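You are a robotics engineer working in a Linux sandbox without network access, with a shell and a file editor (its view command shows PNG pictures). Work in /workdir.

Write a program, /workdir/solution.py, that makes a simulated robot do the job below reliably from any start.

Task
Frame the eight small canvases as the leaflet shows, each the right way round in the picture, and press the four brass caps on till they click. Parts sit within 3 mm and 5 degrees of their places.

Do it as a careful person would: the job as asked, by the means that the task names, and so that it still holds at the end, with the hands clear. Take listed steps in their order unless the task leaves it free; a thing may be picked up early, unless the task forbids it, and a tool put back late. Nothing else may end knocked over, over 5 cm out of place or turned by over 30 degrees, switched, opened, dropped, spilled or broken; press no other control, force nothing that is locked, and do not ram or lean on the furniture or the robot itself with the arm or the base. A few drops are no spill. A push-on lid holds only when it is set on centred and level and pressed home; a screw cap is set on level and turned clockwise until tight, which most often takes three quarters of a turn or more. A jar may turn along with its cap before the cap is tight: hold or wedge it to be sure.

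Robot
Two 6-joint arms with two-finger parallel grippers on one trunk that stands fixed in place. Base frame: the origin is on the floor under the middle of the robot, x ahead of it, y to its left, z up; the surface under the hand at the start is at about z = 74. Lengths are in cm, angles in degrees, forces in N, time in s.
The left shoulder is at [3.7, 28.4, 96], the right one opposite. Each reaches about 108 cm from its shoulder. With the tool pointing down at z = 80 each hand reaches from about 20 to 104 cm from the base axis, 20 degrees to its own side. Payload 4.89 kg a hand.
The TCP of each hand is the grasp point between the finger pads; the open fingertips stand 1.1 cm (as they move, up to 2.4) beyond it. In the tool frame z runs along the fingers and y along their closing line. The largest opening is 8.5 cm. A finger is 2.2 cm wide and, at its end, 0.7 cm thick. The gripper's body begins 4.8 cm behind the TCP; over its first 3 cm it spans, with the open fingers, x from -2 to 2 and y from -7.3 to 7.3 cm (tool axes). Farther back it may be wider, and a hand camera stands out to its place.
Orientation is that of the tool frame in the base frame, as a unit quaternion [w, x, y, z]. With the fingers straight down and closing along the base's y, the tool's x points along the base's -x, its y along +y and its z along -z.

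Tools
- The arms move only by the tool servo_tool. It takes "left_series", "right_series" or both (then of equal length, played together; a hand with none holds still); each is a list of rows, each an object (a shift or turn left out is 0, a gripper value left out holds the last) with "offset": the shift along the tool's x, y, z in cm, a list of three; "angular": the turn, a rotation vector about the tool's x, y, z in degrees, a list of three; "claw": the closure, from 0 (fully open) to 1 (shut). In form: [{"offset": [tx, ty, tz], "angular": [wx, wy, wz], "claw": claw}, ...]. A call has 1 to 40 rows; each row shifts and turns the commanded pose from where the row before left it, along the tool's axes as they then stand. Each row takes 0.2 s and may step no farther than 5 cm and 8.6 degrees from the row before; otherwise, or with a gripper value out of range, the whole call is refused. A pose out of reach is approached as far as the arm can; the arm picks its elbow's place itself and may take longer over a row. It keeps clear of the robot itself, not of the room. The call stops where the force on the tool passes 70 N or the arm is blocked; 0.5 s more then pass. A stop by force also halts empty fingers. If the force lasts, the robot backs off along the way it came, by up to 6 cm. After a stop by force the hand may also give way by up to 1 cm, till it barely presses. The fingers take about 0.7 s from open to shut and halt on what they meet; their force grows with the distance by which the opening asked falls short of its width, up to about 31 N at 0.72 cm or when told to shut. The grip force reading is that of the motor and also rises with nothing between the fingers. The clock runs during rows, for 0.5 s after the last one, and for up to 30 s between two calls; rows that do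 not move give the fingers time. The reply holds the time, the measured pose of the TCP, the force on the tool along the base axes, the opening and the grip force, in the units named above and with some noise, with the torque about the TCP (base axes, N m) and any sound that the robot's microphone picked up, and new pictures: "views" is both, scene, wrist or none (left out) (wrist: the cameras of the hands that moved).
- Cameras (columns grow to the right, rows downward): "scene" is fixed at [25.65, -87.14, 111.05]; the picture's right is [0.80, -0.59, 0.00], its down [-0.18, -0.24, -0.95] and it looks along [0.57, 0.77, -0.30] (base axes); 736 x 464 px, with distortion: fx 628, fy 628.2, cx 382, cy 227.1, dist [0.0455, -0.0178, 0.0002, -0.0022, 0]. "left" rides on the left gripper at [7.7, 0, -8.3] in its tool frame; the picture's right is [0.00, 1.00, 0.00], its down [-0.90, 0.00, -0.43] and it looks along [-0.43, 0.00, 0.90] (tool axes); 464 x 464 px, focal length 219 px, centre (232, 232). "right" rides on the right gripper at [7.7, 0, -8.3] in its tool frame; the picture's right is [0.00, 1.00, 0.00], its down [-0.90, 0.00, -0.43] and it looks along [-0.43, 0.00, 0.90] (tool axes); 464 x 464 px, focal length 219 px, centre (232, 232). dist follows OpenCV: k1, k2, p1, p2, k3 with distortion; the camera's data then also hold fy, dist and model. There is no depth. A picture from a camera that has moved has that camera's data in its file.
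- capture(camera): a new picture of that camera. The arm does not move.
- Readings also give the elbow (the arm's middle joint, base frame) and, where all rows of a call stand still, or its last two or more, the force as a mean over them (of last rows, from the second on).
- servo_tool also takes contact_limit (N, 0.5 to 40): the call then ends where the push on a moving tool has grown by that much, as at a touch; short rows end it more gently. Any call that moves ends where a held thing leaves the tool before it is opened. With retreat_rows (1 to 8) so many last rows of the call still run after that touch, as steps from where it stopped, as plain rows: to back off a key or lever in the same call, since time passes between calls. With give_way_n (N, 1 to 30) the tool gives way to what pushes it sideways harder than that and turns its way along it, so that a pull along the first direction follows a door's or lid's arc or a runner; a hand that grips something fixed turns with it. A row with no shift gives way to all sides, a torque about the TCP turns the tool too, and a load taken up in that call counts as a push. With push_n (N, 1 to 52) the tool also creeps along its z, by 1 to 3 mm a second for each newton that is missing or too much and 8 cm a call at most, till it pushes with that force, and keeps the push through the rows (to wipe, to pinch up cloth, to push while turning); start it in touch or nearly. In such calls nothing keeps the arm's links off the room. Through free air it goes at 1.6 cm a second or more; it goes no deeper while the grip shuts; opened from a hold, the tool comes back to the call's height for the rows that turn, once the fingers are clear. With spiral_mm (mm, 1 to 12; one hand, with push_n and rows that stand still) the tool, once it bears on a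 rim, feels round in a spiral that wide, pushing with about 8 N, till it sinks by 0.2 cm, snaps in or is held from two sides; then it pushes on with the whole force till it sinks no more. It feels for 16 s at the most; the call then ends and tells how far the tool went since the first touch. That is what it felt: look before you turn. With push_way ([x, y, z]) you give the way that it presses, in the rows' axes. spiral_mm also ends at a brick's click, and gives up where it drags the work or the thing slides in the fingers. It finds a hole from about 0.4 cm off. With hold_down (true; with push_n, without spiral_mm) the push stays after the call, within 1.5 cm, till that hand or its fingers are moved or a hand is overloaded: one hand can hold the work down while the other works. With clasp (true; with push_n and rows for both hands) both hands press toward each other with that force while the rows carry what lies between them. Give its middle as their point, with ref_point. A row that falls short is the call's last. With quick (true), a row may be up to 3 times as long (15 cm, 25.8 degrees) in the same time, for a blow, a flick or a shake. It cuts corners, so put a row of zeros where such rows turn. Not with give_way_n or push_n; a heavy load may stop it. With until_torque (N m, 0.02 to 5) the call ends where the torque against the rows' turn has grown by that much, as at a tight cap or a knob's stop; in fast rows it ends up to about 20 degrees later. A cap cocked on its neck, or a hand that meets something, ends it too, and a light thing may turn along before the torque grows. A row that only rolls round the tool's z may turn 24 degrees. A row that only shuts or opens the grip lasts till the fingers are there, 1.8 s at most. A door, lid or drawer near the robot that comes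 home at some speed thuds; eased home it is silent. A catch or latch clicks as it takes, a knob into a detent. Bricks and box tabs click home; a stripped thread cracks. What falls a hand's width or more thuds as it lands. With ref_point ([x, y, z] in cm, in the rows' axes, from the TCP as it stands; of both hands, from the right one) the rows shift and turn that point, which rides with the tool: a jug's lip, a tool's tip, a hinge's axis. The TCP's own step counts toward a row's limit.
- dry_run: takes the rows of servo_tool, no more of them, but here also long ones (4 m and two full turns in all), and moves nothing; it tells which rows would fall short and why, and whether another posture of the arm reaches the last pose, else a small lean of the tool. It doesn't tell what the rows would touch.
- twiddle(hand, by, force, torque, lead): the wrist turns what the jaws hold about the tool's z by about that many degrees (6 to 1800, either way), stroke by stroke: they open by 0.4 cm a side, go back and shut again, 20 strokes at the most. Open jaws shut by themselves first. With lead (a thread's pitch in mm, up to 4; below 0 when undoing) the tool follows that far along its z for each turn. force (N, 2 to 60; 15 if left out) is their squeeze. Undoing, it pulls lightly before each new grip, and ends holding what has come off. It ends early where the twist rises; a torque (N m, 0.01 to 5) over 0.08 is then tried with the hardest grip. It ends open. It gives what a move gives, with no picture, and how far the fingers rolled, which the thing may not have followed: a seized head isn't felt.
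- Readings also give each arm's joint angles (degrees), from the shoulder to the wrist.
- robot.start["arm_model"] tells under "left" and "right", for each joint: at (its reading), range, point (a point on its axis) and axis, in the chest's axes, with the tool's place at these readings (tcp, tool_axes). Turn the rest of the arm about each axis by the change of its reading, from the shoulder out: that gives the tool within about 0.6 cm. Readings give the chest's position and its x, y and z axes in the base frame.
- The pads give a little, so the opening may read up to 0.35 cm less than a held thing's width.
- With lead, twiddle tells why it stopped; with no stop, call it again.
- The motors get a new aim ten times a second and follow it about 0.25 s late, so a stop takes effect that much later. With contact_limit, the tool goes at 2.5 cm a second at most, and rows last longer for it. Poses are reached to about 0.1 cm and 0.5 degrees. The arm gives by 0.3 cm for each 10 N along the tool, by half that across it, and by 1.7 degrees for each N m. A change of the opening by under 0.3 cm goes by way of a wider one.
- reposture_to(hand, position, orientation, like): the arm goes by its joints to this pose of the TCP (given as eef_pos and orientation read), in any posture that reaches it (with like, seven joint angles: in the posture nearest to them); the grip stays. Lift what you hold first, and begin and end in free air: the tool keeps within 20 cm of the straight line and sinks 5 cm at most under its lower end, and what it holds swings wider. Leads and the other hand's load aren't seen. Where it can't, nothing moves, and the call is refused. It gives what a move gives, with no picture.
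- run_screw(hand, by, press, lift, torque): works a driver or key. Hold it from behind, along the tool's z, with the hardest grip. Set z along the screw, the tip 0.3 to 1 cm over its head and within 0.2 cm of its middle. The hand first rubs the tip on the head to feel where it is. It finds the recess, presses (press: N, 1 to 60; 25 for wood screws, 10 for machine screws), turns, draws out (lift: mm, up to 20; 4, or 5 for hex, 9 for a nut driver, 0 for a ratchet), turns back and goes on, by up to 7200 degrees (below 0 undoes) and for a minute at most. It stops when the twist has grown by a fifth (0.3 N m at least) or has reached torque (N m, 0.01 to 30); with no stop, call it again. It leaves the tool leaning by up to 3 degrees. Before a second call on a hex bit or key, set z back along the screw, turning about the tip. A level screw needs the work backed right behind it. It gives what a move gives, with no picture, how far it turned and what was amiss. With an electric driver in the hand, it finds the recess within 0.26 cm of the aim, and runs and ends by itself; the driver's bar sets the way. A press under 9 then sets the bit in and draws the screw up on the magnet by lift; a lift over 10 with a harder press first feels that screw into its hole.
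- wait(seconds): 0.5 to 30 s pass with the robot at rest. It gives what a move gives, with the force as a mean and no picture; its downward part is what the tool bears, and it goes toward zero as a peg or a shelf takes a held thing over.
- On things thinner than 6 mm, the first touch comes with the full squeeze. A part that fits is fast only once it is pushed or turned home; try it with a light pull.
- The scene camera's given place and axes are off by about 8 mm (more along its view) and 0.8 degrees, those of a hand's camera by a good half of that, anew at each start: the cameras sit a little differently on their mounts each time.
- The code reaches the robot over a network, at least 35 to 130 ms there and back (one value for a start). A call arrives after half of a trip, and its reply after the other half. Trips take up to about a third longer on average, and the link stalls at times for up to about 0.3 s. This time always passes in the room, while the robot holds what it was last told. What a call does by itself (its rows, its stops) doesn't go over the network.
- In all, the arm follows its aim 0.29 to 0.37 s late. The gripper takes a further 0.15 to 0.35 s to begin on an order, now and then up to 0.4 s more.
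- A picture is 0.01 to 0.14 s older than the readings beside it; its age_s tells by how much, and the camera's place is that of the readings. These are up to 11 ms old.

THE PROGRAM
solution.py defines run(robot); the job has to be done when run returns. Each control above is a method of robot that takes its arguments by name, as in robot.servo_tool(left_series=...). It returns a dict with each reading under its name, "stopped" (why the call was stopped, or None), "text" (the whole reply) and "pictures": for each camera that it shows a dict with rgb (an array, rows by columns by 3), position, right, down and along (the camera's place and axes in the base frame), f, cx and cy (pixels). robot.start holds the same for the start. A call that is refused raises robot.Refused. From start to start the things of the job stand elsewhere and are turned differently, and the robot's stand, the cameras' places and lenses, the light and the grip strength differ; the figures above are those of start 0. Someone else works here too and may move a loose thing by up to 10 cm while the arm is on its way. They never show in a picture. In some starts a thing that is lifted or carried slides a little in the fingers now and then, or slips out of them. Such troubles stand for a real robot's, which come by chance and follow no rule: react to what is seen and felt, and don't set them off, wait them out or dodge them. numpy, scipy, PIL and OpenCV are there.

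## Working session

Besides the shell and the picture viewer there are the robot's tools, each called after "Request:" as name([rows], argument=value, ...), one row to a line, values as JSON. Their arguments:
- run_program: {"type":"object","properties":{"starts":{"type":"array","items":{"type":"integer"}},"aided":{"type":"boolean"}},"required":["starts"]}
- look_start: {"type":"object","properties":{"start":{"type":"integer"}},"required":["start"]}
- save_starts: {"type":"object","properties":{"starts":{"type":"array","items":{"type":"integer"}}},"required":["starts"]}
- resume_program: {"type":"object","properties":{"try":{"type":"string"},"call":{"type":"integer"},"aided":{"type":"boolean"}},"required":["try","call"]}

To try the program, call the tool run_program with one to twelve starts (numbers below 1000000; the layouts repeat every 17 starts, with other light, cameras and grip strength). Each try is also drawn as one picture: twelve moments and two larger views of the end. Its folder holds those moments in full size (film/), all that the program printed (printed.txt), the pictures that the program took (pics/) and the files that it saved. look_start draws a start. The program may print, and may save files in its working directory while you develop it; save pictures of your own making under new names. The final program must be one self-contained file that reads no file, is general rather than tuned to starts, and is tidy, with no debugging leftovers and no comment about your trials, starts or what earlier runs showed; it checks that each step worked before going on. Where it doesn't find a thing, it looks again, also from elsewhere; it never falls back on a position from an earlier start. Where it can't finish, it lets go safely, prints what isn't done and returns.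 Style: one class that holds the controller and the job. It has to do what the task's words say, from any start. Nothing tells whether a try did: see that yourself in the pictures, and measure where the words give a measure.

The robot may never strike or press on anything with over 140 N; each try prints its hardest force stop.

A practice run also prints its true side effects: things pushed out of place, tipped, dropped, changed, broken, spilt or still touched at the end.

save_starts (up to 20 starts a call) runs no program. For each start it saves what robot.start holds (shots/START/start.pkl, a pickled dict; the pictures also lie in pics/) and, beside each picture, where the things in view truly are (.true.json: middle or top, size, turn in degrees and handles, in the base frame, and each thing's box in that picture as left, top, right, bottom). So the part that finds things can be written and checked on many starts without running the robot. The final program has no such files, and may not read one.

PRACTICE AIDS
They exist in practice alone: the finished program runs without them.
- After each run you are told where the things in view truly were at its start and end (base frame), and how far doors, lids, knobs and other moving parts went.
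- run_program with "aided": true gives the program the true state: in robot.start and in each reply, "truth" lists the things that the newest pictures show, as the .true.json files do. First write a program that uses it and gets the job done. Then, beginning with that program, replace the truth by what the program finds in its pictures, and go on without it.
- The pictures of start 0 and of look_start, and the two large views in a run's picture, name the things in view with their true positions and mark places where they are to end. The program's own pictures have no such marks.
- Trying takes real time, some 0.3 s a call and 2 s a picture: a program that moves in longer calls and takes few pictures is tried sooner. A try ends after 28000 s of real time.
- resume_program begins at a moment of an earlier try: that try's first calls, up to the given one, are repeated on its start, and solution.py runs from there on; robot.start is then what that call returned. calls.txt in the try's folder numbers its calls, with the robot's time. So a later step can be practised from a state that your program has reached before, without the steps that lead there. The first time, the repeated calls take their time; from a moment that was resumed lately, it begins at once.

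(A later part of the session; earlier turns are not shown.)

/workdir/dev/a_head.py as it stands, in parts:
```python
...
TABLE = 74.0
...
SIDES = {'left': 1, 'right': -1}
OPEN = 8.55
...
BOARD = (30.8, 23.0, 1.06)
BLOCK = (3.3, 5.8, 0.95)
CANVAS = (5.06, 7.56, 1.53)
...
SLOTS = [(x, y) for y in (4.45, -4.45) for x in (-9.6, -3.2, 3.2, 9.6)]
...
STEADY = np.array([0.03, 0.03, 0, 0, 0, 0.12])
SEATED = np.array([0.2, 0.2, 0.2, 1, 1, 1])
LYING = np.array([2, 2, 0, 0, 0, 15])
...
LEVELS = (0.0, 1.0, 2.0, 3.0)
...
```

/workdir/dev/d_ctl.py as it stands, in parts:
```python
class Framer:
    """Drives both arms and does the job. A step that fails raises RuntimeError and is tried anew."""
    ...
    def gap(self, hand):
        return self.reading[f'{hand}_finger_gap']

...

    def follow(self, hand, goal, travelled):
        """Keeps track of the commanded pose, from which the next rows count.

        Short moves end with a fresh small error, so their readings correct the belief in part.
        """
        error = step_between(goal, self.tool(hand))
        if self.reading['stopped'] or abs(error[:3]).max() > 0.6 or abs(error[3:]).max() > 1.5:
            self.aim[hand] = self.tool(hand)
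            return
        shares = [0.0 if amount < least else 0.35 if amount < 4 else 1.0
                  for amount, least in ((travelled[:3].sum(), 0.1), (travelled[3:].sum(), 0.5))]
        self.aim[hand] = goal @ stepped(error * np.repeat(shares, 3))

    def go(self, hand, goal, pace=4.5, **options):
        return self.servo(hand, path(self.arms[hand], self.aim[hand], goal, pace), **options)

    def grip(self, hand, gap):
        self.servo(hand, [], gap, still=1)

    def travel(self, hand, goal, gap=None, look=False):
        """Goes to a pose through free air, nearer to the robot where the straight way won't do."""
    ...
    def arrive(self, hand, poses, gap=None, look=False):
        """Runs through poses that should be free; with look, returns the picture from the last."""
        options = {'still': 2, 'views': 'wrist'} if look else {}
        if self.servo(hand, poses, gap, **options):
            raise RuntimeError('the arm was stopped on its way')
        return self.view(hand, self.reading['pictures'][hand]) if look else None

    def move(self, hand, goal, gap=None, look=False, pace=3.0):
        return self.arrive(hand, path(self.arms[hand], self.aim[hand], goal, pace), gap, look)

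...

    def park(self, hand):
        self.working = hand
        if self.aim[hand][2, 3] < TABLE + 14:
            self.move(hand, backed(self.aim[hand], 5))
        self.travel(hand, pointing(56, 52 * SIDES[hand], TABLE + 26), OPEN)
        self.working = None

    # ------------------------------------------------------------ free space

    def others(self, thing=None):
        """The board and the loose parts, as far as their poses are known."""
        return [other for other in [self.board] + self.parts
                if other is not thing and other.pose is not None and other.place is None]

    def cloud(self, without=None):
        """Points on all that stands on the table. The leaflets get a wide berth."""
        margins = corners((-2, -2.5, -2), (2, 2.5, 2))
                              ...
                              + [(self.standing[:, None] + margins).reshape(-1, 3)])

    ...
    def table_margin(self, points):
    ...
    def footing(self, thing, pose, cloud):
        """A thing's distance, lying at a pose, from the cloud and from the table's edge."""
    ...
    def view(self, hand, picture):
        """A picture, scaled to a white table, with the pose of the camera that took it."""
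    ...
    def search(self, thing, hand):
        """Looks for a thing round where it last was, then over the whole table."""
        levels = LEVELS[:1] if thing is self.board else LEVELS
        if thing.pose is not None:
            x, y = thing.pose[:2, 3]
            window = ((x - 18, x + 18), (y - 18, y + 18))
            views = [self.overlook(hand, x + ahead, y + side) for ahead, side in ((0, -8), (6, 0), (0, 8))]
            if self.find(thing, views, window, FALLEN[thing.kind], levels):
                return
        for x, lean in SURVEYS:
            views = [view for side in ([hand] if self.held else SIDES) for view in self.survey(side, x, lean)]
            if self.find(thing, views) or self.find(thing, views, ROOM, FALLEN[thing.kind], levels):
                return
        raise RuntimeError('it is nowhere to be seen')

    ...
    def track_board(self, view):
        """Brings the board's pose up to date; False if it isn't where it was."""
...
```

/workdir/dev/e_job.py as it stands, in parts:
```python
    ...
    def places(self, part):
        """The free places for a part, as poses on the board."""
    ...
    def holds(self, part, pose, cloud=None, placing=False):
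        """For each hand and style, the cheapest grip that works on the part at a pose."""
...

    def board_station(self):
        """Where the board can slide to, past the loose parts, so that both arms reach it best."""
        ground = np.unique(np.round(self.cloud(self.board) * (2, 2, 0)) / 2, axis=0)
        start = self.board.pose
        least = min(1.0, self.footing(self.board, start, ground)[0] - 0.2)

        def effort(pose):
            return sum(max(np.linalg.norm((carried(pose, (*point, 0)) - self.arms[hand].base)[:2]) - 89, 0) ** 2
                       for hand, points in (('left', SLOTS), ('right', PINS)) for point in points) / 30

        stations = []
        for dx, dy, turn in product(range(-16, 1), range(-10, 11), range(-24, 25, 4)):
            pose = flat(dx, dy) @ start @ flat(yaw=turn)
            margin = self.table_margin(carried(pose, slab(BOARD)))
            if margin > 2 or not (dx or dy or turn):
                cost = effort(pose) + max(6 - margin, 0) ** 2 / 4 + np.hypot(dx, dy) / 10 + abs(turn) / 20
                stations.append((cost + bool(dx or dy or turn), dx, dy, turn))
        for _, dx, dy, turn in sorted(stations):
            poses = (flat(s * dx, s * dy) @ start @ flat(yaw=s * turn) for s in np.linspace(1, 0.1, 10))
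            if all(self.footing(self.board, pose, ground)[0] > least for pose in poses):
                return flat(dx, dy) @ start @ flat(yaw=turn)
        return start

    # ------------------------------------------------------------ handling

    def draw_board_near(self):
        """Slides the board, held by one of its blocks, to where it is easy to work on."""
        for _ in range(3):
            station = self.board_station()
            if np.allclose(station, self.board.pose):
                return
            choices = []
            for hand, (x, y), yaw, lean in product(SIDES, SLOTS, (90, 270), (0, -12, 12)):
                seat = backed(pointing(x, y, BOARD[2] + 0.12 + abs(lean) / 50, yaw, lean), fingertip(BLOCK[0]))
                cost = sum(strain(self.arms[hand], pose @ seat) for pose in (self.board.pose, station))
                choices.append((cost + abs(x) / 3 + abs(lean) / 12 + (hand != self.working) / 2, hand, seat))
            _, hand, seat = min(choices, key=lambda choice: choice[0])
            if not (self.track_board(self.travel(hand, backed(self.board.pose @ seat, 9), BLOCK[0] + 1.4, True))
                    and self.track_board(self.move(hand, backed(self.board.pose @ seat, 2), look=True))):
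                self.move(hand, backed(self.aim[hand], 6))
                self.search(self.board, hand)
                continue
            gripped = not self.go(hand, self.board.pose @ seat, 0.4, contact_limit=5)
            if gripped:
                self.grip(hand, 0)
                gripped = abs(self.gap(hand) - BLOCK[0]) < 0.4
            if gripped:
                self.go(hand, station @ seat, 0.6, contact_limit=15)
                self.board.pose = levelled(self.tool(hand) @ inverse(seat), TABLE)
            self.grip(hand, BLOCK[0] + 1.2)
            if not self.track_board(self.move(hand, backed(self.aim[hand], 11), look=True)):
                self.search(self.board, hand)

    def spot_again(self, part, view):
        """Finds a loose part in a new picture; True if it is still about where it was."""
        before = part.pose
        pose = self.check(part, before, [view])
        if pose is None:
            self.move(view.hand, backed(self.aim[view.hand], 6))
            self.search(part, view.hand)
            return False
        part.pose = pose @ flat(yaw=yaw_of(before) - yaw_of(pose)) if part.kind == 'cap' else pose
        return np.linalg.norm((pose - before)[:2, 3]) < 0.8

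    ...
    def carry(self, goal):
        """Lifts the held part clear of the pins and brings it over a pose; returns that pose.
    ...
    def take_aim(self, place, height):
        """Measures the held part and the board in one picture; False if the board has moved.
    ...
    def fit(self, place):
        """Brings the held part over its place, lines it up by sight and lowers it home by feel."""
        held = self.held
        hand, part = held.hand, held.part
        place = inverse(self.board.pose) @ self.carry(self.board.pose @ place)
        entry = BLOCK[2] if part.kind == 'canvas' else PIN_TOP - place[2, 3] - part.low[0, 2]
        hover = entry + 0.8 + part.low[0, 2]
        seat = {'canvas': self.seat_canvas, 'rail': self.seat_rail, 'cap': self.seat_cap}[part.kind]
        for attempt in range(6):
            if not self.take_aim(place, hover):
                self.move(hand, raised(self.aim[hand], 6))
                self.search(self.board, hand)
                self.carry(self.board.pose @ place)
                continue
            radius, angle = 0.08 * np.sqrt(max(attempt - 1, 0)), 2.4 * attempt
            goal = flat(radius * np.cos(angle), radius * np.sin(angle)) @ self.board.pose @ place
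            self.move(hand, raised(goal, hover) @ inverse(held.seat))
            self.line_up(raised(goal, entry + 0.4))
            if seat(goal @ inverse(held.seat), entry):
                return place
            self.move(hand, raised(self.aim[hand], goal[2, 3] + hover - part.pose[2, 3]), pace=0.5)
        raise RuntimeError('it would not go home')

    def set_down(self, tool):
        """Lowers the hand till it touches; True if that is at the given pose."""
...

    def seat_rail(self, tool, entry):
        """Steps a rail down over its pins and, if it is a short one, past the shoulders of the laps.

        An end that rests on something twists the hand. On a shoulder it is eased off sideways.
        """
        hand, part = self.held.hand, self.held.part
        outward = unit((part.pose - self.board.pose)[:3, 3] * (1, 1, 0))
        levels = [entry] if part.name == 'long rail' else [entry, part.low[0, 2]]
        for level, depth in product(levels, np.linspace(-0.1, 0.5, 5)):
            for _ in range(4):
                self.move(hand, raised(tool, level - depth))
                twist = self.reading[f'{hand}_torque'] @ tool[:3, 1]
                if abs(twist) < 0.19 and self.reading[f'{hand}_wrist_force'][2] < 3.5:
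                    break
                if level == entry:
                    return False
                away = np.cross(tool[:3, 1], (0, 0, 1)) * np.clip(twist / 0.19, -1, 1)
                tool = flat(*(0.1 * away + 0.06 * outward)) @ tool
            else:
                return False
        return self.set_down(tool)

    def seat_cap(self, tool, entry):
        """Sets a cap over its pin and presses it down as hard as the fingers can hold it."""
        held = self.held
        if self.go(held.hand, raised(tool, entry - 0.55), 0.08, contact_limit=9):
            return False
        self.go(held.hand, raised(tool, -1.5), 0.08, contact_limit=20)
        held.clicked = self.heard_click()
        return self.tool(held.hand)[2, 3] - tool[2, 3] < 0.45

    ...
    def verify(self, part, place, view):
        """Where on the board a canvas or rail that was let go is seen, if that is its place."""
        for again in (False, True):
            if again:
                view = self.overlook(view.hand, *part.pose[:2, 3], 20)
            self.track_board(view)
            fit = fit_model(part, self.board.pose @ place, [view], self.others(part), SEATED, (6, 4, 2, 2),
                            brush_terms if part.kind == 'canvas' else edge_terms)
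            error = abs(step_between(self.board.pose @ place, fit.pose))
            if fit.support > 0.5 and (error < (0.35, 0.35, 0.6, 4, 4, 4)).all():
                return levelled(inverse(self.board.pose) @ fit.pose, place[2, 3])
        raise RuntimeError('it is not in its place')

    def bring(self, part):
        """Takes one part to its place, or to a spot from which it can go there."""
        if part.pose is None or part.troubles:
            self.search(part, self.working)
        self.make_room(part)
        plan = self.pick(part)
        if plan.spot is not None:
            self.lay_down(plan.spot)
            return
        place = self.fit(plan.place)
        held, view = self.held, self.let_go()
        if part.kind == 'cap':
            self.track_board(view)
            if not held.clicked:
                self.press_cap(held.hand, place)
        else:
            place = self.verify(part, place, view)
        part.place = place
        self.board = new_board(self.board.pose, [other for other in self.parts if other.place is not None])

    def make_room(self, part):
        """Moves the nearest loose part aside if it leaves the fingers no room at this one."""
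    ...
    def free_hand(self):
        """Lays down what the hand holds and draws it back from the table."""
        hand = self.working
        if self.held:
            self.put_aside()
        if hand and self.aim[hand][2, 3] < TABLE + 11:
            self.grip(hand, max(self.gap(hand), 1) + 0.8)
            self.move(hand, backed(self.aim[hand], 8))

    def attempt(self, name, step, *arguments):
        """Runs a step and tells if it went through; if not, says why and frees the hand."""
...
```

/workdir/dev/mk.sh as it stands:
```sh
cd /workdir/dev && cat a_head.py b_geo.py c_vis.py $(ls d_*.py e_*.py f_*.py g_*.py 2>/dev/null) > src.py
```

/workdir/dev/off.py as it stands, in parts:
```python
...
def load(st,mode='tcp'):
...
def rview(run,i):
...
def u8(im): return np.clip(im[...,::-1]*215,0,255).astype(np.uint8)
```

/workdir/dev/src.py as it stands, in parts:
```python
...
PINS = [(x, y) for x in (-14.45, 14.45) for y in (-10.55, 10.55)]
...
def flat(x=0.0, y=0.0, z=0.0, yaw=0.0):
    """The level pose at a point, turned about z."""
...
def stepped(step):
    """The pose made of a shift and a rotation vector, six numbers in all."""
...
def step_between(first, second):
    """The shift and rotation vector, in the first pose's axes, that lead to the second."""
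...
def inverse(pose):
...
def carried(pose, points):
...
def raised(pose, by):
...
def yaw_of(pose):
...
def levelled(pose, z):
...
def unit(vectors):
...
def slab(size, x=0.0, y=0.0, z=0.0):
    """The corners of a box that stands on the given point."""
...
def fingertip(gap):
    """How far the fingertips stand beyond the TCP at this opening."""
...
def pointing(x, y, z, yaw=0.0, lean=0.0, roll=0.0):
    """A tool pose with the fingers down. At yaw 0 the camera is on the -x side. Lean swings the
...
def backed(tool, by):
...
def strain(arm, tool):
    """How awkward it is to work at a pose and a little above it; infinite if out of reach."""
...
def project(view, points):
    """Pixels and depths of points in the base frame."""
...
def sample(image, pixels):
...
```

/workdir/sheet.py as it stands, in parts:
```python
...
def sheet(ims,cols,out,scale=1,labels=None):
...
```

View /workdir/runs/015_start0/film.png

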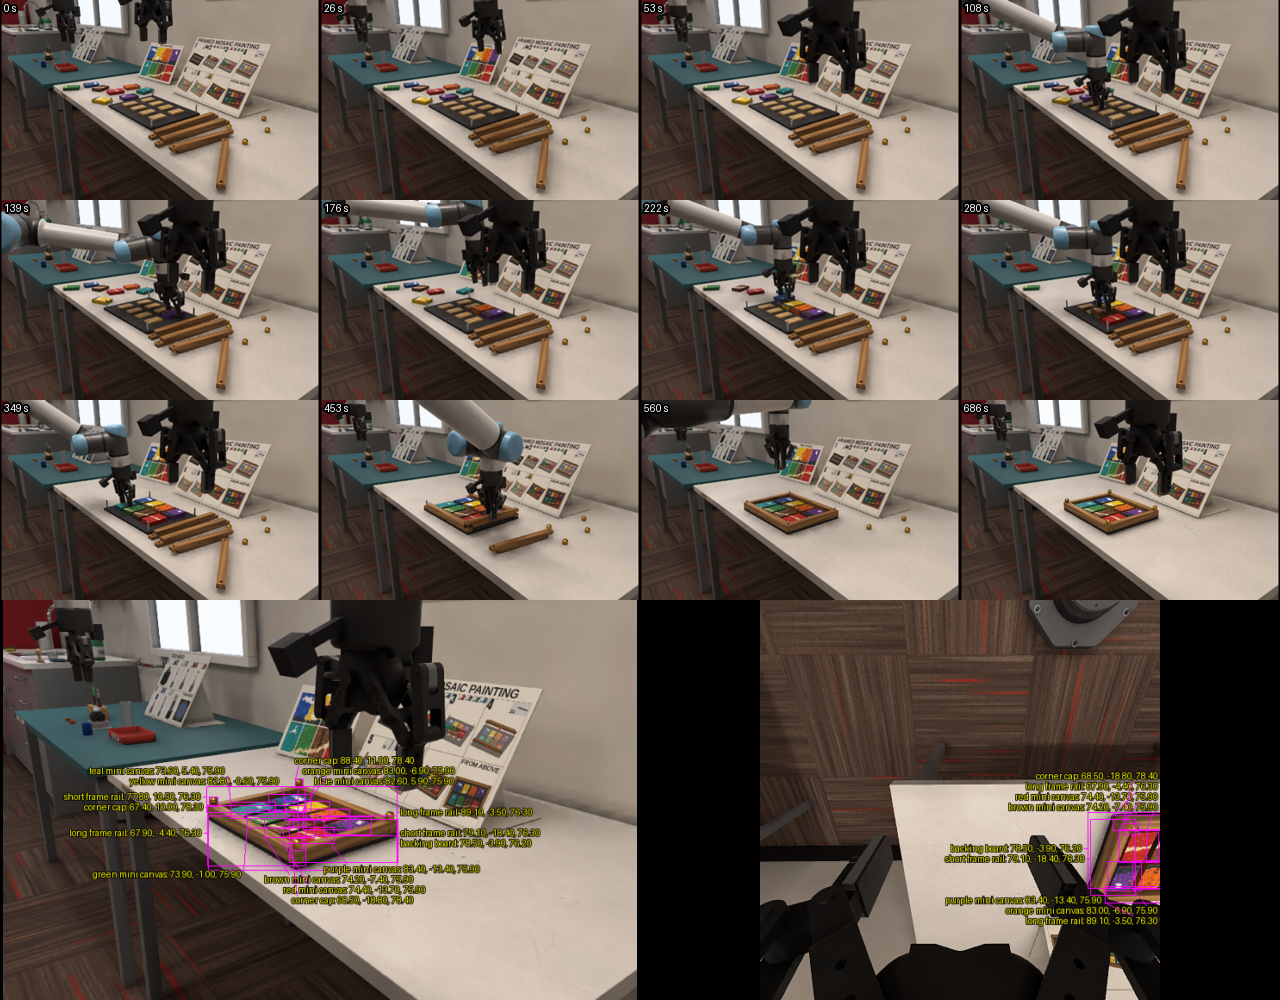

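```bash
cd /workdir; grep -v '=====' runs/015_start0/log.txt | cut -c1-175 | tail -75
```

```text
 424 #199 released long rail (89.02 -3.54 75.15 y92.38 t0.0) TRUE [88.9, -3.6] z75.1 y92.0 t0 board (78.41 -4.02 74.00 y-87.74 t0.0)
 424 #199     fit  board v65 sup 0.95 n 77 d [0 -.11 0 0 0 -.14]
 424 #199     fit  long rail v65 sup 0.66 n 174 d [-.01 -.02 .20 -.06 .58 .08]
 424 #199 plan short rail (73.40 -46.71 74.00 y39.02 t0.0) right (0, 0, 0) place (14.45 0.00 1.06 y90.00 t0.0) spot None 0.4s
 430 #201     fit  short rail v67 sup 0.84 n 175 d [0 .01 0 0 0 0]
 435 #204   servo  err [0 0 0 0 0 0] F [.07 .16 -.05] T [-.01 0 .03] gap 2.03
 440 #207     fit  short rail v68 sup 0.87 n 102 d [0 0 -.02 0 .83 .03]
 453 #220   rail False 2.31:0.01/-0.2 2.19:0.01/-0.9 2.07:0.01/-1.0 1.92:-0.01/-0.9 1.70:-0.01/-0.7 1.27:-0.01/-0.2 1.16:0.07/0.6 1.10:0.36/3.3 1.06:0.39/4.1 1.05:0.32/4.5 1.0
 457 #222     fit  short rail v69 sup 0.87 n 102 d [-.01 0 -.02 0 1.09 .01]
 457 #222     fit  short rail v69 sup 0.87 n 102 d [-.01 0 -.02 0 1.39 .01]
 457 #222   GAUGE [-.01 0 -.02 0 1.09 .01] (78.98 -21.99 79.10 y1.97 t1.2) TRUE [79.0, -22.0] z79.0 y-178.0 t1
 457 #222     fit  board v69 sup 0.91 n 63 d [.07 .09 0 0 0 .42]
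 478 #241   servo c5 left 0.52 err [-.04 .02 -.52 .13 .22 -.16] F [.90 -.20 -.70] T [.01 -.05 .01] gap 2.03 TOUCH
 478 #241   rail True 2.28:-0.03/-0.5 2.16:0.01/-1.0 1.92:-0.02/-0.2 1.84:0.01/-1.3 1.61:-0.03/-0.5 1.19:-0.02/-0.1 1.08:-0.01/-0.6 0.95:-0.02/-1.1 0.88:-0.02/0.1 0.66:0.02/-0
 478 #241 let go (14.43 0.02 1.08 y90.16 t0.0)
 483 #244 released short rail (79.03 -18.47 75.08 y2.68 t0.0) TRUE [79.0, -18.5] z75.1 y-177.0 t0 board (78.38 -4.05 74.00 y-87.47 t0.0)
 483 #244     fit  short rail v70 sup 0.99 n 154 d [.02 .03 .22 0 .79 .32]
 483 #244 plan short rail (77.53 -34.94 74.00 y175.22 t0.0) right (0, 0, 0) place (-14.45 0.00 1.06 y90.00 t0.0) spot None 0.2s
 492 #249   servo  err [0 0 0 0 0 0] F [-.08 .03 -.21] T [-.03 .06 .01] gap 1.99
 498 #252     fit  short rail v73 sup 1.00 n 96 d [-.03 .01 .01 0 -.72 .02]
 498 #252     fit  board v73 sup 0.85 n 66 d [-.08 -.08 0 0 0 .10]
 515 #268   servo c5 left 0.77 err [-.08 .01 -.77 0 .01 .16] F [-2.40 -2.80 .10] T [-.05 -.05 -.06] gap 1.99 TOUCH
 515 #268   rail True 2.36:0.03/-1.0 2.10:0.01/-0.4 1.96:0.05/-0.6 1.85:-0.00/-0.1 1.65:0.01/-0.5 1.29:-0.00/-0.4 1.17:0.21/2.1 1.13:0.32/2.8 1.11:0.08/0.1 0.99:0.04/1.0 0.89:
 515 #268 let go (-14.58 0.27 1.33 y-90.16 t0.0)
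 519 #271 released short rail (77.98 10.60 75.33 y-177.68 t0.0) TRUE [77.9, 10.6] z75.1 y2.0 t0 board (78.34 -3.98 74.00 y-87.52 t0.0)
 519 #271     fit  short rail v74 sup 1.00 n 147 d [-.16 -.13 .21 .16 -.94 -.18]
 519 #271 plan cap (88.06 -42.17 74.00 y1.15 t0.0) right (0, 0, 0) place (-14.45 -10.55 3.39 y0.00 t0.0) spot None 1.6s
 525 #272     fit  cap v75 sup 1.00 n 34 d [0 .05 0 0 0 1.33]
 527 #273     fit  cap v76 sup 1.00 n 34 d [-.02 -.04 0 0 0 .43]
 531 #276   servo  err [0 0 0 0 0 0] F [.06 .12 .02] T [.01 0 -.03] gap 1.7
 538 #279     fit  board v77 sup 0.57 n 69 d [.03 .08 0 0 0 -.13]
 538 #279     fit  board v77 sup 0.44 n 68 d [.04 .15 0 0 0 -.10]
 539 #280 SEARCH board (78.41 -4.00 74.00 y-87.68 t0.0) TRUE [78.5, -3.9] z74.0 y-88.0 t0
 545 #283 found board (78.43 -3.97 74.00 y-87.79 t0.0) TRUE [78.5, -3.9] z74.0 y-88.0 t0
 551 #286     fit  board v81 sup 0.44 n 67 d [-.01 .05 0 0 0 -.16]
 551 #286     fit  board v81 sup 0.44 n 67 d [.07 .13 0 0 0 .03]
 552 #287 SEARCH board (78.43 -3.97 74.00 y-87.79 t0.0) TRUE [78.5, -3.9] z74.0 y-88.0 t0
 558 #290 found board (78.44 -3.97 74.00 y-87.76 t0.0) TRUE [78.5, -3.9] z74.0 y-88.0 t0
 564 #293     fit  board v85 sup 0.71 n 67 d [-.01 .05 0 0 0 -.15]
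 569 #296   servo c9 left 0.42 err [.01 .04 -.42 -.11 -.20 .04] F [-1.00 3.10 5.30] T [.09 .06 .01] gap 1.7
 575 #297   servo c20 left 1.39 err [-.01 .11 -1.39 -.05 -.42 .04] F [2.20 2.20 -1.00] T [.08 -.05 .04] gap 1.63 heard: snap TOUCH
 575 #297 let go (-14.48 -10.58 3.28 y134.96 t0.2)
 579 #300 released cap (67.39 10.12 77.28 y47.05 t0.2) TRUE [67.3, 10.0] z77.5 y-7.0 t0 board (78.49 -3.96 74.00 y-87.92 t0.0)
 579 #300 plan cap (100.96 -41.15 74.00 y0.69 t0.0) right (0, 12, 0) place (14.45 10.55 3.39 y0.00 t0.0) spot None 1.2s
 585 #301     fit  cap v87 sup 1.00 n 34 d [-.02 .03 0 0 0 .70]
 587 #302     fit  cap v88 sup 1.00 n 36 d [.01 0 0 0 0 -.79]
 591 #305   servo  err [0 0 0 0 0 0] F [.09 .17 .13] T [-.01 0 -.02] gap 1.62
 596 #308     fit  board v89 sup 0.90 n 84 d [-.14 .04 0 0 0 .33]
 602 #311   servo c9 left -0.06 err [.11 -.01 .04 -.14 -.22 -.07] F [0 -.20 -.20] T [0 -.01 .02] gap 1.62
 606 #312   servo c20 left 1.56 err [-.27 -.04 -1.54 -.01 -.53 -.09] F [.80 .50 3.60] T [.03 -.01 -.03] gap 1.62 heard: snap TOUCH
 606 #312 let go (14.50 10.54 3.45 y130.09 t0.5)
 611 #315 released cap (89.69 -17.88 77.45 y42.70 t0.5) TRUE [92.7, -31.9] z74.0 y-74.0 t0 board (78.49 -3.87 74.00 y-87.38 t0.0)
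 611 #315 plan cap (109.06 -34.32 74.00 y1.10 t0.0) right (0, -42, 0) place (14.45 -10.55 3.39 y0.00 t0.0) spot None 0.7s
 620 #316     fit  cap v91 sup 1.00 n 34 d [-.10 .02 0 0 0 -1.88]
 622 #317     fit  cap v92 sup 1.00 n 32 d [.01 .02 0 0 0 -4.49]
 626 #320   servo  err [0 0 0 0 0 0] F [-.22 -.18 .36] T [.01 -.02 -.04] gap 1.63
 633 #323     fit  cap v93 sup 1.00 n 20 d [.01 0 -.19 0 0 0]
 633 #323     fit  board v93 sup 0.99 n 84 d [0 -.09 0 0 0 -.14]
 639 #326   servo c9 left 0.02 err [-.03 0 -.05 .16 -.04 .37] F [.30 -2.50 .50] T [-.08 -.02 .04] gap 1.63
 643 #327   servo c20 left 1.38 err [.87 -.04 -1.08 -.02 .13 .30] F [2.30 -2.00 -.20] T [.05 -.03 -.01] gap 1.63 heard: snap TOUCH
 643 #327 let go (14.52 -10.52 3.27 y-155.24 t0.0)
 648 #330 released cap (68.49 -18.78 77.27 y117.00 t0.0) TRUE [68.5, -18.8] z77.5 y-170.0 t0 board (78.44 -3.85 74.00 y-87.76 t0.0)
 648 #330     fit  board v94 sup 1.00 n 94 d [.08 -.04 0 0 0 .06]
 648 #330 plan cap (92.76 -31.89 74.00 y-0.96 t0.0) right (0, 18, 0) place (-14.45 10.55 3.39 y0.00 t0.0) spot None 0.7s
 653 #331     fit  cap v95 sup 1.00 n 36 d [.01 .02 0 0 0 .37]
 654 #332     fit  cap v96 sup 1.00 n 36 d [-.03 -.01 0 0 0 .79]
 659 #335   servo  err [0 0 0 0 0 0] F [.03 .11 -.20] T [0 .05 .02] gap 1.66
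 665 #338     fit  board v97 sup 0.90 n 64 d [-.01 .12 0 0 0 -.04]
 670 #341   servo c9 left -0.04 err [.03 .06 .03 -.01 .10 -.31] F [-.30 -.50 -.20] T [-.03 .02 .02] gap 1.66
 676 #342   servo c20 left 1.28 err [-.48 .06 -1.19 .04 -.49 -.35] F [-4.60 -2.30 18.0] T [0 .06 .05] gap 1.66 heard: snap
 676 #342 let go (-14.55 10.62 3.17 y120.33 t0.5)
 680 #344   servo left -1.26 err [.35 -.04 1.21 .08 .52 -.09] F [-1.00 1.00 .60] T [.03 .01 0] gap 2.08
 681 #345 released cap (88.56 11.04 77.17 y32.59 t0.5) TRUE [88.4, 11.0] z77.5 y-41.0 t0 board (78.52 -3.92 74.00 y-87.74 t0.0)
 681 #345     fit  board v98 sup 0.96 n 87 d [.12 -.01 0 0 0 .01]
 686 #346 END real 942s cpu 60s
```

```bash
cd /workdir; cat > dev/sum.sh <<'E'
#!/bin/sh
# short digest of run logs
for d in /workdir/runs/$1_start${2:-*}; do echo "## $d"; grep -E 'TROUBLE|SEARCH|found|GAUGE|rail False|station|stock|Traceback|END|heard: [^s]|left the|out of reach|spot \(|calib . False|Error' $d/log.txt | sed 's/ err \[[^]]*\]//; s/ t0.0//g; s/ 74.00//g' | cut -c1-${3:-200}; done
E
sh dev/sum.sh 015; grep -h 'rail True\|rail False' runs/015_start*/log.txt | cut -c1-330; grep -h 'c9\|c20' runs/015_start10/log.txt | cut -c1-150
```

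```text
## /workdir/runs/015_start0
  72 #27 stock; standing 369 missing []
  72 #27 station (81.32 -1.68 y-88.18) -> (78.32 -3.68 y-88.18)
 114 #34 station (78.37 -3.47 y-87.80) -> (78.37 -3.47 y-87.80)
 453 #220   rail False 2.31:0.01/-0.2 2.19:0.01/-0.9 2.07:0.01/-1.0 1.92:-0.01/-0.9 1.70:-0.01/-0.7 1.27:-0.01/-0.2 1.16:0.07/0.6 1.10:0.36/3.3 1.06:0.39/4.1 1.05:0.32/4.5 1.04:0.29/5.9
 457 #222   GAUGE [-.01 0 -.02 0 1.09 .01] (78.98 -21.99 79.10 y1.97 t1.2) TRUE [79.0, -22.0] z79.0 y-178.0 t1
 539 #280 SEARCH board (78.41 -4.00 y-87.68) TRUE [78.5, -3.9] z74.0 y-88.0 t0
 545 #283 found board (78.43 -3.97 y-87.79) TRUE [78.5, -3.9] z74.0 y-88.0 t0
 552 #287 SEARCH board (78.43 -3.97 y-87.79) TRUE [78.5, -3.9] z74.0 y-88.0 t0
 558 #290 found board (78.44 -3.97 y-87.76) TRUE [78.5, -3.9] z74.0 y-88.0 t0
 686 #346 END real 942s cpu 60s
## /workdir/runs/015_start10
  70 #27 stock; standing 425 missing []
  70 #27 station (84.72 8.66 y-80.19) -> (77.72 5.66 y-88.19)
 114 #34 station (78.03 5.83 y-87.33) -> (78.03 5.83 y-87.33)
 331 #147 SEARCH teal (95.61 31.60 y-106.07) TRUE [99.6, 22.5] z74.0 y-109.0 t0
 336 #150 found teal (99.56 22.50 y-108.70) TRUE [99.6, 22.5] z74.0 y-109.0 t0
 468 #227   rail False 2.28:-0.00/-0.1 2.13:0.00/-0.2 2.00:0.00/-1.1 1.86:-0.02/-0.6 1.67:-0.03/-0.2 1.34:-0.05/0.7 1.20:-0.10/1.7 1.09:-0.27/3.0 1.08:-0.19/2.6 1.07:-0.20/2.8 1.04:-0.21/1.6
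 492 #248 plan short rail (106.12 -33.94 y82.35) right (0, 0, 22) place None spot (90.00 -30.00 y0.00) 2.1s
 711 #358 END real 985s cpu 63s
## /workdir/runs/015_start4
  69 #27 stock; standing 332 missing []
  69 #27 station (80.95 4.68 y-21.80) -> (79.95 -0.32 y-1.80)
 113 #34 station (80.04 -0.26 y-2.50) -> (80.04 -0.26 y-2.50)
 121 #37 SEARCH purple (81.37 27.50 y74.61) TRUE [80.5, 18.3] z74.0 y54.0 t0
 126 #40 found purple (80.50 18.36 y53.93) TRUE [80.5, 18.3] z74.0 y54.0 t0
 459 #230 TROUBLE RuntimeError('its place is out of reach')
 459 #230 SEARCH short rail (77.65 -28.33 y177.09) TRUE [77.6, -28.4] z74.0 y-3.0 t0
 466 #233 found short rail (77.66 -28.35 y177.08) TRUE [77.6, -28.4] z74.0 y-3.0 t0
 466 #233 TROUBLE RuntimeError('its place is out of reach')
 466 #233 SEARCH short rail (77.66 -28.35 y177.08) TRUE [77.6, -28.4] z74.0 y-3.0 t0
 472 #236 found short rail (77.65 -28.35 y177.07) TRUE [77.6, -28.4] z74.0 y-3.0 t0
 472 #236 TROUBLE RuntimeError('its place is out of reach')
 472 #236 SEARCH short rail (77.65 -28.35 y177.07) TRUE [77.6, -28.4] z74.0 y-3.0 t0
 479 #239 found short rail (77.67 -28.36 y177.10) TRUE [77.6, -28.4] z74.0 y-3.0 t0
 479 #239 TROUBLE RuntimeError('its place is out of reach')
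 479 #239 SEARCH short rail (77.67 -28.36 y177.10) TRUE [77.6, -28.4] z74.0 y-3.0 t0
 485 #242 found short rail (77.66 -28.37 y177.11) TRUE [77.6, -28.4] z74.0 y-3.0 t0
 485 #242 TROUBLE RuntimeError('its place is out of reach')
 485 #242 SEARCH short rail (77.66 -28.37 y177.11) TRUE [77.6, -28.4] z74.0 y-3.0 t0
 492 #245 found short rail (77.64 -28.35 y177.09) TRUE [77.6, -28.4] z74.0 y-3.0 t0
 492 #245 TROUBLE RuntimeError('its place is out of reach')
 496 #246 END real 633s cpu 54s
 385 #176   rail True 3.40:0.05/-0.4 3.25:0.05/-1.3 3.11:0.06/-0.5 3.04:-0.04/-0.1 2.85:-0.13/0.3
 419 #196   rail True 3.45:0.10/-0.3 3.28:0.04/-0.4 3.14:0.06/-1.7 2.95:0.04/-1.7 2.84:0.05/-1.3
 453 #220   rail False 2.31:0.01/-0.2 2.19:0.01/-0.9 2.07:0.01/-1.0 1.92:-0.01/-0.9 1.70:-0.01/-0.7 1.27:-0.01/-0.2 1.16:0.07/0.6 1.10:0.36/3.3 1.06:0.39/4.1 1.05:0.32/4.5 1.04:0.29/5.9
 478 #241   rail True 2.28:-0.03/-0.5 2.16:0.01/-1.0 1.92:-0.02/-0.2 1.84:0.01/-1.3 1.61:-0.03/-0.5 1.19:-0.02/-0.1 1.08:-0.01/-0.6 0.95:-0.02/-1.1 0.88:-0.02/0.1 0.66:0.02/-0.3
 515 #268   rail True 2.36:0.03/-1.0 2.10:0.01/-0.4 1.96:0.05/-0.6 1.85:-0.00/-0.1 1.65:0.01/-0.5 1.29:-0.00/-0.4 1.17:0.21/2.1 1.13:0.32/2.8 1.11:0.08/0.1 0.99:0.04/1.0 0.89:0.03/3.0 0.71:-0.02/1.4
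 394 #182   rail True 3.45:0.02/-0.7 3.24:0.02/-1.4 3.04:0.06/-1.4 2.88:0.04/-1.3 2.73:0.06/-0.7
 431 #202   rail True 3.41:0.06/-1.6 3.29:0.04/-0.4 3.15:0.05/-1.0 2.91:0.07/-0.4 2.90:0.03/-1.1
 468 #227   rail False 2.28:-0.00/-0.1 2.13:0.00/-0.2 2.00:0.00/-1.1 1.86:-0.02/-0.6 1.67:-0.03/-0.2 1.34:-0.05/0.7 1.20:-0.10/1.7 1.09:-0.27/3.0 1.08:-0.19/2.6 1.07:-0.20/2.8 1.04:-0.21/1.6
 488 #245   rail True 2.23:0.05/-0.5 2.21:0.07/-0.3 2.06:0.18/1.9 1.74:-0.07/-0.6 1.62:-0.01/-0.7 1.32:-0.01/0.3 1.21:0.17/3.2 1.22:0.15/6.0 1.21:0.18/8.0 1.21:0.22/9.7 0.63:0.11/0.0 0.63:0.04/0.6 0.61:0.06/2.7
 556 #288   rail True 2.26:0.03/-0.8 2.11:0.00/-0.9 1.91:0.02/-0.5 1.79:0.00/-1.0 1.67:0.03/-1.3 1.21:-0.01/-0.6 1.19:0.00/-0.6 0.93:0.01/-1.2 0.83:0.02/-0.4 0.62:0.00/-1.0
 384 #179   rail True 3.45:0.04/-1.2 3.28:0.05/-0.3 3.15:0.06/-0.6 3.01:0.04/-0.8 2.87:0.03/-1.1
 415 #198   rail True 3.44:0.05/-0.1 3.31:0.03/-0.6 3.16:0.03/-1.3 3.01:0.03/-1.2 2.82:0.01/-1.9
 453 #227   rail True 2.32:0.01/-1.6 2.08:0.00/-0.3 2.04:-0.01/-0.4 1.83:0.01/-1.5 1.61:-0.02/0.3 1.31:-0.25/0.7 1.29:-0.22/2.4 1.27:-0.17/1.3 1.15:0.07/0.8 0.88:-0.09/0.6 0.86:-0.14/0.7 0.67:-0.29/0.3 0.68:-0.12/-0.7
 585 #302   servo c9 left 0.46 err [-.20 .01 -.44 .24 .04 .05] F [1.10 .20 .20] T [.02 -.02 0] gap 1.63 TOUCH
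 593 #307   servo c9 left -0.13 err [.11 -.01 .12 0 .01 -.03] F [-2.90 .20 0] T [-.04 .08 .01] gap 1.63
 598 #308   servo c20 left 1.30 err [-.10 .02 -1.30 .02 -.10 -.03] F [.10 -.40 -.60] T [.03 -.03 0] gap 1.63 heard: snap TOUCH
 625 #322   servo c9 left 0.02 err [.03 .02 -.03 .09 .12 -.22] F [-.20 .10 0] T [.01 -.01 .01] gap 1.68
 630 #323   servo c20 left 1.25 err [-.22 .03 -1.23 .24 -.31 -.13] F [1.10 1.70 -.30] T [-.03 .01 -.03] gap 1.62 heard: snap TOUCH
 657 #337   servo c9 left 0.07 err [.04 -.06 -.07 -.15 -.09 .01] F [.10 .80 .30] T [.05 0 0] gap 1.7
 663 #338   servo c20 left 1.19 err [-.16 -.04 -1.18 -.23 -.34 .01] F [2.10 2.30 .70] T [.12 0 -.01] gap 1.63 heard: snap TOUCH
 692 #352   servo c9 left 0.38 err [.11 -.03 -.38 -.20 -.03 .11] F [1.20 -1.50 4.90] T [-.02 -.09 -.02] gap 1.69
 699 #353   servo c20 left 1.19 err [.52 .02 -1.07 -.13 .52 .04] F [.20 -3.70 19.4] T [.04 -.03 .01] gap 1.62 heard: snap
```

```bash
cd /workdir/dev; cat > t_joint.py <<'E'
from off import *
ims=[];lab=[]
for a in sys.argv[1:]:
    run,ids=a.split(':')
    for i in ids.split(','):
        v=rview(run,int(i)); B=v.objs[0].pose
        for (x,y) in PINS:
            z=3.39
            g=np.dstack(np.meshgrid(np.arange(-2,2,.0133),-np.arange(-2,2,.0133),[z]))+(x,y,0)
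            px,dep=project(v,carried(B,g))
            c=sample(v.clear,px).mean()
            if c<.85 or dep.mean()>19: continue
            im=u8(cv2.remap(v.image,px.astype(np.float32),None,cv2.INTER_CUBIC)).copy()
            for k in (-1,0,1):
                p=int(round(150+k*75)); cv2.line(im,(p,0),(p,10),(0,255,0)); cv2.line(im,(p,290),(p,300),(0,255,0)); cv2.line(im,(0,p),(10,p),(0,255,0)); cv2.line(im,(290,p),(300,p),(0,255,0))
            ims.append(im); lab.append('%s:%s %+d%+d'%(run,i,np.sign(x),np.sign(y)))
sheet(ims,5,'/workdir/v/a.png',1,lab)
E
python3 t_joint.py 015s0:64,65,68,69,70,73,74,77,85,89,93,97; grep -n 'let go\|plan .* rail' ../runs/015_start0/log.txt | tail -12 | cut -c1-140
```

```text
78: 353 #159 plan long rail (82.06 -22.08 74.00 y1.79 t0.0) right (0, 0, 0) place (0.00 -10.55 1.06 y0.00 t0.0) spot None 0.6s
84: 385 #176 let go (0.11 -10.56 1.09 y-179.97 t0.0)
88: 390 #179 plan long rail (80.82 -28.00 74.00 y-0.82 t0.0) right (0, 6, 0) place (0.00 10.55 1.06 y0.00 t0.0) spot None 0.2s
94: 419 #196 let go (-0.06 10.62 1.15 y-179.88 t0.0)
99: 424 #199 plan short rail (73.40 -46.71 74.00 y39.02 t0.0) right (0, 0, 0) place (14.45 0.00 1.06 y90.00 t0.0) spot None 0.4s
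110: 478 #241 let go (14.43 0.02 1.08 y90.16 t0.0)
114: 483 #244 plan short rail (77.53 -34.94 74.00 y175.22 t0.0) right (0, 0, 0) place (-14.45 0.00 1.06 y90.00 t0.0) spot None 0.2s
120: 515 #268 let go (-14.58 0.27 1.33 y-90.16 t0.0)
139: 575 #297 let go (-14.48 -10.58 3.28 y134.96 t0.2)
149: 606 #312 let go (14.50 10.54 3.45 y130.09 t0.5)
160: 643 #327 let go (14.52 -10.52 3.27 y-155.24 t0.0)
171: 676 #342 let go (-14.55 10.62 3.17 y120.33 t0.5)
```

View /workdir/v/a.png

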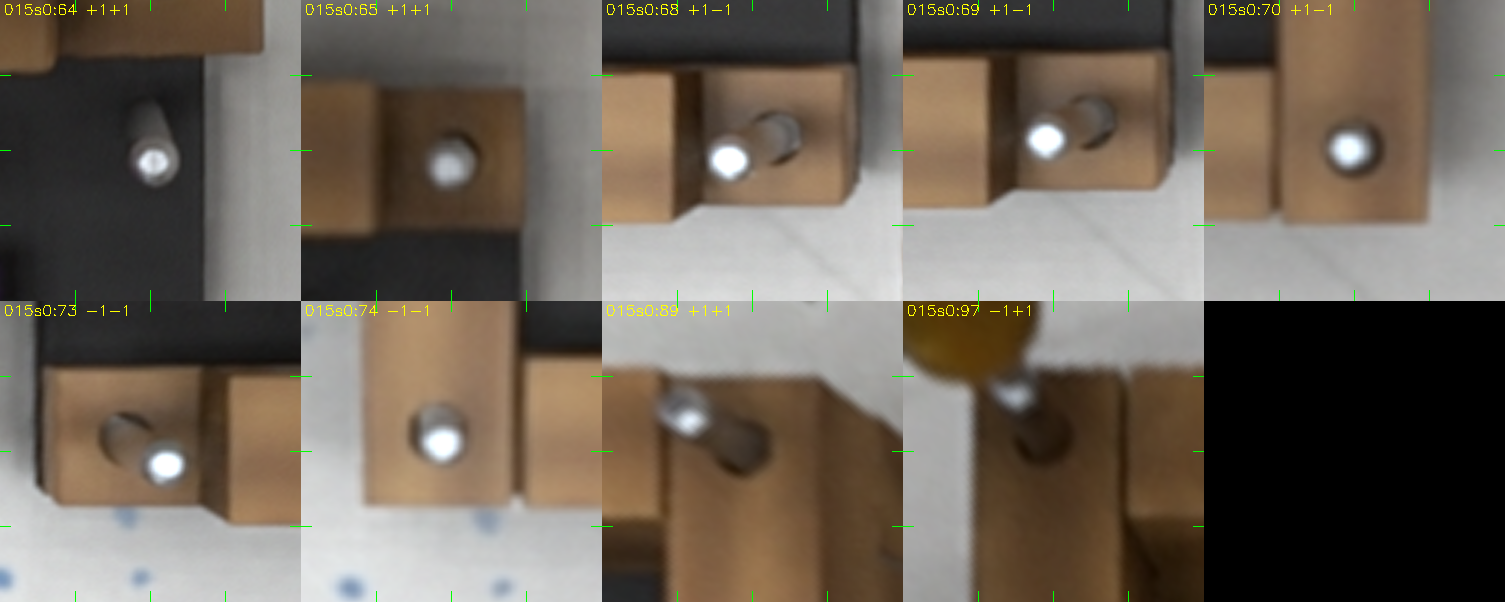

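```bash
cd /workdir/dev; python3 - <<'E'
def sub(f,a,b):
    s=open(f).read(); assert s.count(a)==1,(f,a,s.count(a)); open(f,'w').write(s.replace(a,b))
def between(f,a,b,new):
    s=open(f).read(); i=s.index(a); j=s.index(b,i+1); open(f,'w').write(s[:i]+new+s[j:])
sub('a_head.py',"SEATED = np.array([0.2, 0.2, 0.2, 1, 1, 1])","SEATED = np.array([0.2, 0.2, 0, 0, 0, 1])")
between('d_ctl.py',"    def follow(self","    def go(self",'''    def follow(self, hand, goal, travelled):
        """Keeps track of the commanded pose, from which the next rows count.

        Short moves end with a fresh small error, so their readings correct the belief in part.
        """
        error = step_between(goal, self.tool(hand))
        if self.reading['stopped']:
            self.aim[hand] = self.tool(hand)
        elif np.linalg.norm(self.reading[f'{hand}_wrist_force']) > 3:
            self.aim[hand] = goal
        elif abs(error[:3]).max() > 0.6 or abs(error[3:]).max() > 1.5:
            self.aim[hand] = self.tool(hand)
        else:
            shares = [0.0 if amount < least else 0.35 if amount < 4 else 1.0
                      for amount, least in ((travelled[:3].sum(), 0.1), (travelled[3:].sum(), 0.5))]
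            self.aim[hand] = goal @ stepped(error * np.repeat(shares, 3))

''')
between('e_job.py',"    def board_station(self","    def spot_again(self",'''    def board_station(self):
        """Where the board can slide to, past the loose parts, so that the arms reach it best."""
        ground = np.unique(np.round(self.cloud(self.board) * (2, 2, 0)) / 2, axis=0)
        start = self.board.pose
        least = min(1.0, self.footing(self.board, start, ground)[0] - 0.2)
        jobs = [(place[:3, 3], self.arms['left' if part.pose[1, 3] > 0 else 'right'].base,
                 (4 if part.kind == 'rail' else 1) / len(self.places(part)))
                for part in self.others(self.board) for place in self.places(part)]
        points, shoulders, weights = (np.array(values) for values in zip(*jobs))
        stations = []
        for dx, dy, turn in product(range(-16, 1), range(-10, 11), range(-24, 25, 4)):
            pose = flat(dx, dy) @ start @ flat(yaw=turn)
            margin = self.table_margin(carried(pose, slab(BOARD)))
            if margin > 2 or not (dx or dy or turn):
                stretch = np.linalg.norm((carried(pose, points) - shoulders)[:, :2], axis=1) - 89
                cost = weights @ np.maximum(stretch, 0) ** 2 / 30 + max(5 - margin, 0) ** 2 / 4
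                stations.append((cost + np.hypot(dx, dy) / 10 + abs(turn) / 20 + bool(dx or dy or turn), dx, dy, turn))
        for _, dx, dy, turn in sorted(stations):
            poses = (flat(s * dx, s * dy) @ start @ flat(yaw=s * turn) for s in np.linspace(1, 0.1, 10))
            if all(self.footing(self.board, pose, ground)[0] > least for pose in poses):
                return flat(dx, dy) @ start @ flat(yaw=turn)
        return start

    def handle(self, station):
        """The best hand, tool pose on the board and width for sliding the board to a station.

        It is held by a bare block, or by the canvas on one.
        """
        choices = []
        for canvas, hand, yaw, lean in product(self.parts[:len(SLOTS)], SIDES, (90, 270), (0, -12, 12)):
            if canvas.place is None:
                place, width, height = self.places(canvas)[0], BLOCK[0], 0.12
            else:
                place, width, height = canvas.place, CANVAS[0], 0.5
            seat = place @ backed(pointing(0, 0, height + abs(lean) / 50, yaw, lean), fingertip(width))
            cost = sum(strain(self.arms[hand], pose @ seat) for pose in (self.board.pose, station))
            cost += abs(place[0, 3]) / 3 + abs(lean) / 12 + (hand != self.working) / 2
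            choices.append((cost, hand, seat, width))
        return min(choices, key=lambda choice: choice[0])[1:]

    # ------------------------------------------------------------ handling

    def draw_board_near(self):
        """Slides the board to where it is easy to work on."""
        for _ in range(3):
            station = self.board_station()
            if np.allclose(station, self.board.pose):
                return
            hand, seat, width = self.handle(station)
            opening = width + (1.2 if width == BLOCK[0] else 0.6)
            if not (self.track_board(self.travel(hand, backed(self.board.pose @ seat, 9), opening, True))
                    and self.track_board(self.move(hand, backed(self.board.pose @ seat, 2), look=True))):
                self.search(self.board, hand)
                continue
            gripped = not self.go(hand, self.board.pose @ seat, 0.4, contact_limit=5)
            if gripped:
                self.grip(hand, 0)
                gripped = abs(self.gap(hand) - width) < 0.4
            if gripped:
                self.go(hand, station @ seat, 0.6, contact_limit=15)
                self.board.pose = levelled(self.tool(hand) @ inverse(seat), TABLE)
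            self.grip(hand, opening)
            if not self.track_board(self.move(hand, backed(self.aim[hand], 11), look=True)):
                self.search(self.board, hand)

''')
sub('e_job.py',"""            self.move(view.hand, backed(self.aim[view.hand], 6))
            self.search(part, view.hand)""","""            self.search(part, view.hand)""")
sub('d_ctl.py','''        levels = LEVELS[:1] if thing is self.board else LEVELS
''','''        levels = LEVELS[:1] if thing is self.board else LEVELS
        self.rise(hand)
''')
between('d_ctl.py',"    def park(self","    # ------------------------------------------------------------ free space",'''    def rise(self, hand):
        """Draws a low hand back along its fingers, clear of all that lies on the table."""
        lack = TABLE + 12 - self.aim[hand][2, 3]
        if lack > 0:
            self.move(hand, backed(self.aim[hand], lack + 1))

    def park(self, hand):
        self.working = hand
        self.rise(hand)
        self.travel(hand, pointing(56, 52 * SIDES[hand], TABLE + 26), None if self.held else OPEN)
        self.working = None

''')
sub('e_job.py',"""                self.move(hand, raised(self.aim[hand], 6))
                self.search(self.board, hand)
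                self.carry(self.board.pose @ place)
                continue
""","""                self.search(self.board, hand)
                place = inverse(self.board.pose) @ self.carry(self.board.pose @ place)
                self.take_aim(place, hover)
""")
sub('e_job.py',"for attempt in range(6):\n            if not self.take_aim","for attempt in range(5):\n            if not self.take_aim")
between('e_job.py',"    def seat_rail(self","    def seat_cap(self",'''    def step_past(self, tool, level):
        """Steps a rail down past a level. If it comes to rest there, tells the twist on the hand."""
        hand = self.held.hand
        for depth in np.linspace(-0.1, 0.5, 5):
            self.move(hand, raised(tool, level - depth))
            twist = self.reading[f'{hand}_torque'] @ tool[:3, 1]
            if abs(twist) > 0.19 or self.reading[f'{hand}_wrist_force'][2] > 3.5:
                return twist
        return None

    def seat_rail(self, tool, entry):
        """Lowers a rail over its pins, keeping it to the outside, where the laps have most room.

        A short rail that still rests on a shoulder is lifted and moved away from that end.
        """
        hand, part = self.held.hand, self.held.part
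        outward = unit((part.pose - self.board.pose)[:3, 3] * (1, 1, 0))
        if self.step_past(tool, entry) is not None:
            return False
        if part.name == 'long rail':
            return self.set_down(tool) and not self.go(hand, flat(*(0.15 * outward)) @ self.aim[hand])
        shoulder, shift = part.low[0, 2], 0.1 * outward
        for _ in range(4):
            self.arrive(hand, [raised(tool, shoulder + 0.3), raised(flat(*shift) @ tool, shoulder + 0.3)])
            tool = flat(*shift) @ tool
            twist = self.step_past(tool, shoulder)
            if twist is None:
                return self.set_down(tool)
            shift = 0.1 * np.cross(tool[:3, 1], (0, 0, 1)) * np.clip(twist / 0.19, -1, 1) + 0.05 * outward
        return False

''')
sub('e_job.py',"raised(tool, -1.5), 0.08, contact_limit=20","raised(tool, -2.2), 0.08, contact_limit=20")
sub('e_job.py',"(error < (0.35, 0.35, 0.6, 4, 4, 4)).all():\n                return levelled(inverse(self.board.pose) @ fit.pose, place[2, 3])","error[:2].max() < 0.35 and error[5] < 4:\n                return inverse(self.board.pose) @ fit.pose")
sub('e_job.py',"""        self.make_room(part)
        plan""","""        costs = [cost for place in self.places(part)
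                 for cost, _ in self.holds(part, self.board.pose @ place, placing=True).values()]
        if min(costs, default=np.inf) > 1.5:
            self.draw_board_near()
        self.make_room(part)
        plan""")
sub('e_job.py',"""            self.move(hand, backed(self.aim[hand], 8))

    def attempt""","""            self.rise(hand)

    def attempt""")
E
sh mk.sh; cat > t_st.py <<'E'
from off import *
import glob
for d in sys.argv[1:]:
  for p in glob.glob('/workdir/runs/%s/stock.pkl'%d):
    f=Framer.__new__(Framer); vars(f).update(pickle.load(open(p,'rb')))
    if f.board.pose[0,1]<0: f.board.pose=f.board.pose@flat(yaw=180)
    t=time.time(); st=f.board_station(); out=[]
    o=f.board.pose; f.board.pose=st
    for part in f.parts[:10:1]+f.parts[10:11]+f.parts[12:13]:
        for place in f.places(part):
            out.append(min([c for c,_ in f.holds(part,st@place,placing=True).values()],default=9))
    print(p[14:26],o[:2,3].round(1),round(yaw_of(o)),'->',st[:2,3].round(1),round(yaw_of(st)),'%.1fs'%(time.time()-t),np.round(out,1))
E
python3 t_st.py '015*' '012*'
```

```text
015_start0/s [81.3 -1.7] -88 -> [76.3 -3.7] -88 1.0s [0.  0.  0.  0.  0.  0.  0.  0.  0.1 0.2 0.1 0.2 0.  0.  0.  0.  0.  0. ]
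015_start10/ [84.7  8.7] -80 -> [75.7  5.7] -88 1.1s [0.  0.  0.  0.  0.  0.  0.  0.  0.1 0.1 0.1 0.1 0.  0.  0.  0.  0.  0.1]
015_start4/s [81.   4.7] -22 -> [80.  -1.3] 2 0.9s [0.6 0.1 0.1 0.1 0.6 0.1 0.1 0.1 0.  0.  0.  0.  0.1 3.1 0.  0.  0.3 0.3]
012_start10/ [84.7  8.7] -80 -> [75.7  5.7] -88 1.6s [0.  0.  0.  0.  0.  0.  0.  0.  0.1 0.1 0.1 0.1 0.  0.  0.  0.  0.  0.1]
012_start3/s [83.  14.6] -92 -> [76.  10.6] -88 1.6s [0.  0.  0.  0.  0.  0.  0.  0.  0.1 0.1 0.1 0.1 0.  0.  0.  0.  0.  0.1]
012_start1/s [84.2 -4. ] -154 -> [79.2 -8. ] -178 1.6s [0.1 0.1 0.1 0.2 0.1 0.1 0.1 0.5 0.  0.  0.  0.  1.6 0.1 0.5 0.2 0.  0. ]
012_start0/s [81.3 -1.7] -88 -> [76.3 -3.7] -88 1.5s [0.  0.  0.  0.  0.  0.  0.  0.  0.1 0.2 0.1 0.2 0.  0.  0.  0.  0.  0. ]
012_start5/s [84.5 -4.5] -17 -> [79.5 -7.5] -1 1.2s [0.6 0.1 0.1 0.1 0.2 0.1 0.1 0.1 0.  0.  0.  0.  0.1 1.4 0.  0.  0.2 0.6]
```

```bash
cd /workdir/dev; python3 - <<'E'
s=open('e_job.py').read()
a="        points, shoulders, weights = ("
s=s.replace(a,"        if not jobs:\n            return start\n"+a)
open('e_job.py','w').write(s)
E
sh mk.sh; python3 -c "import dbg"; free -m; df -h /workdir | tail -1
```

```text
               total        used        free      shared  buff/cache   available
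Mem:            3987         369        3468          13         373        3617
Swap:              0           0           0
/dev/vda        252G  3.5G   78G   5% /
```

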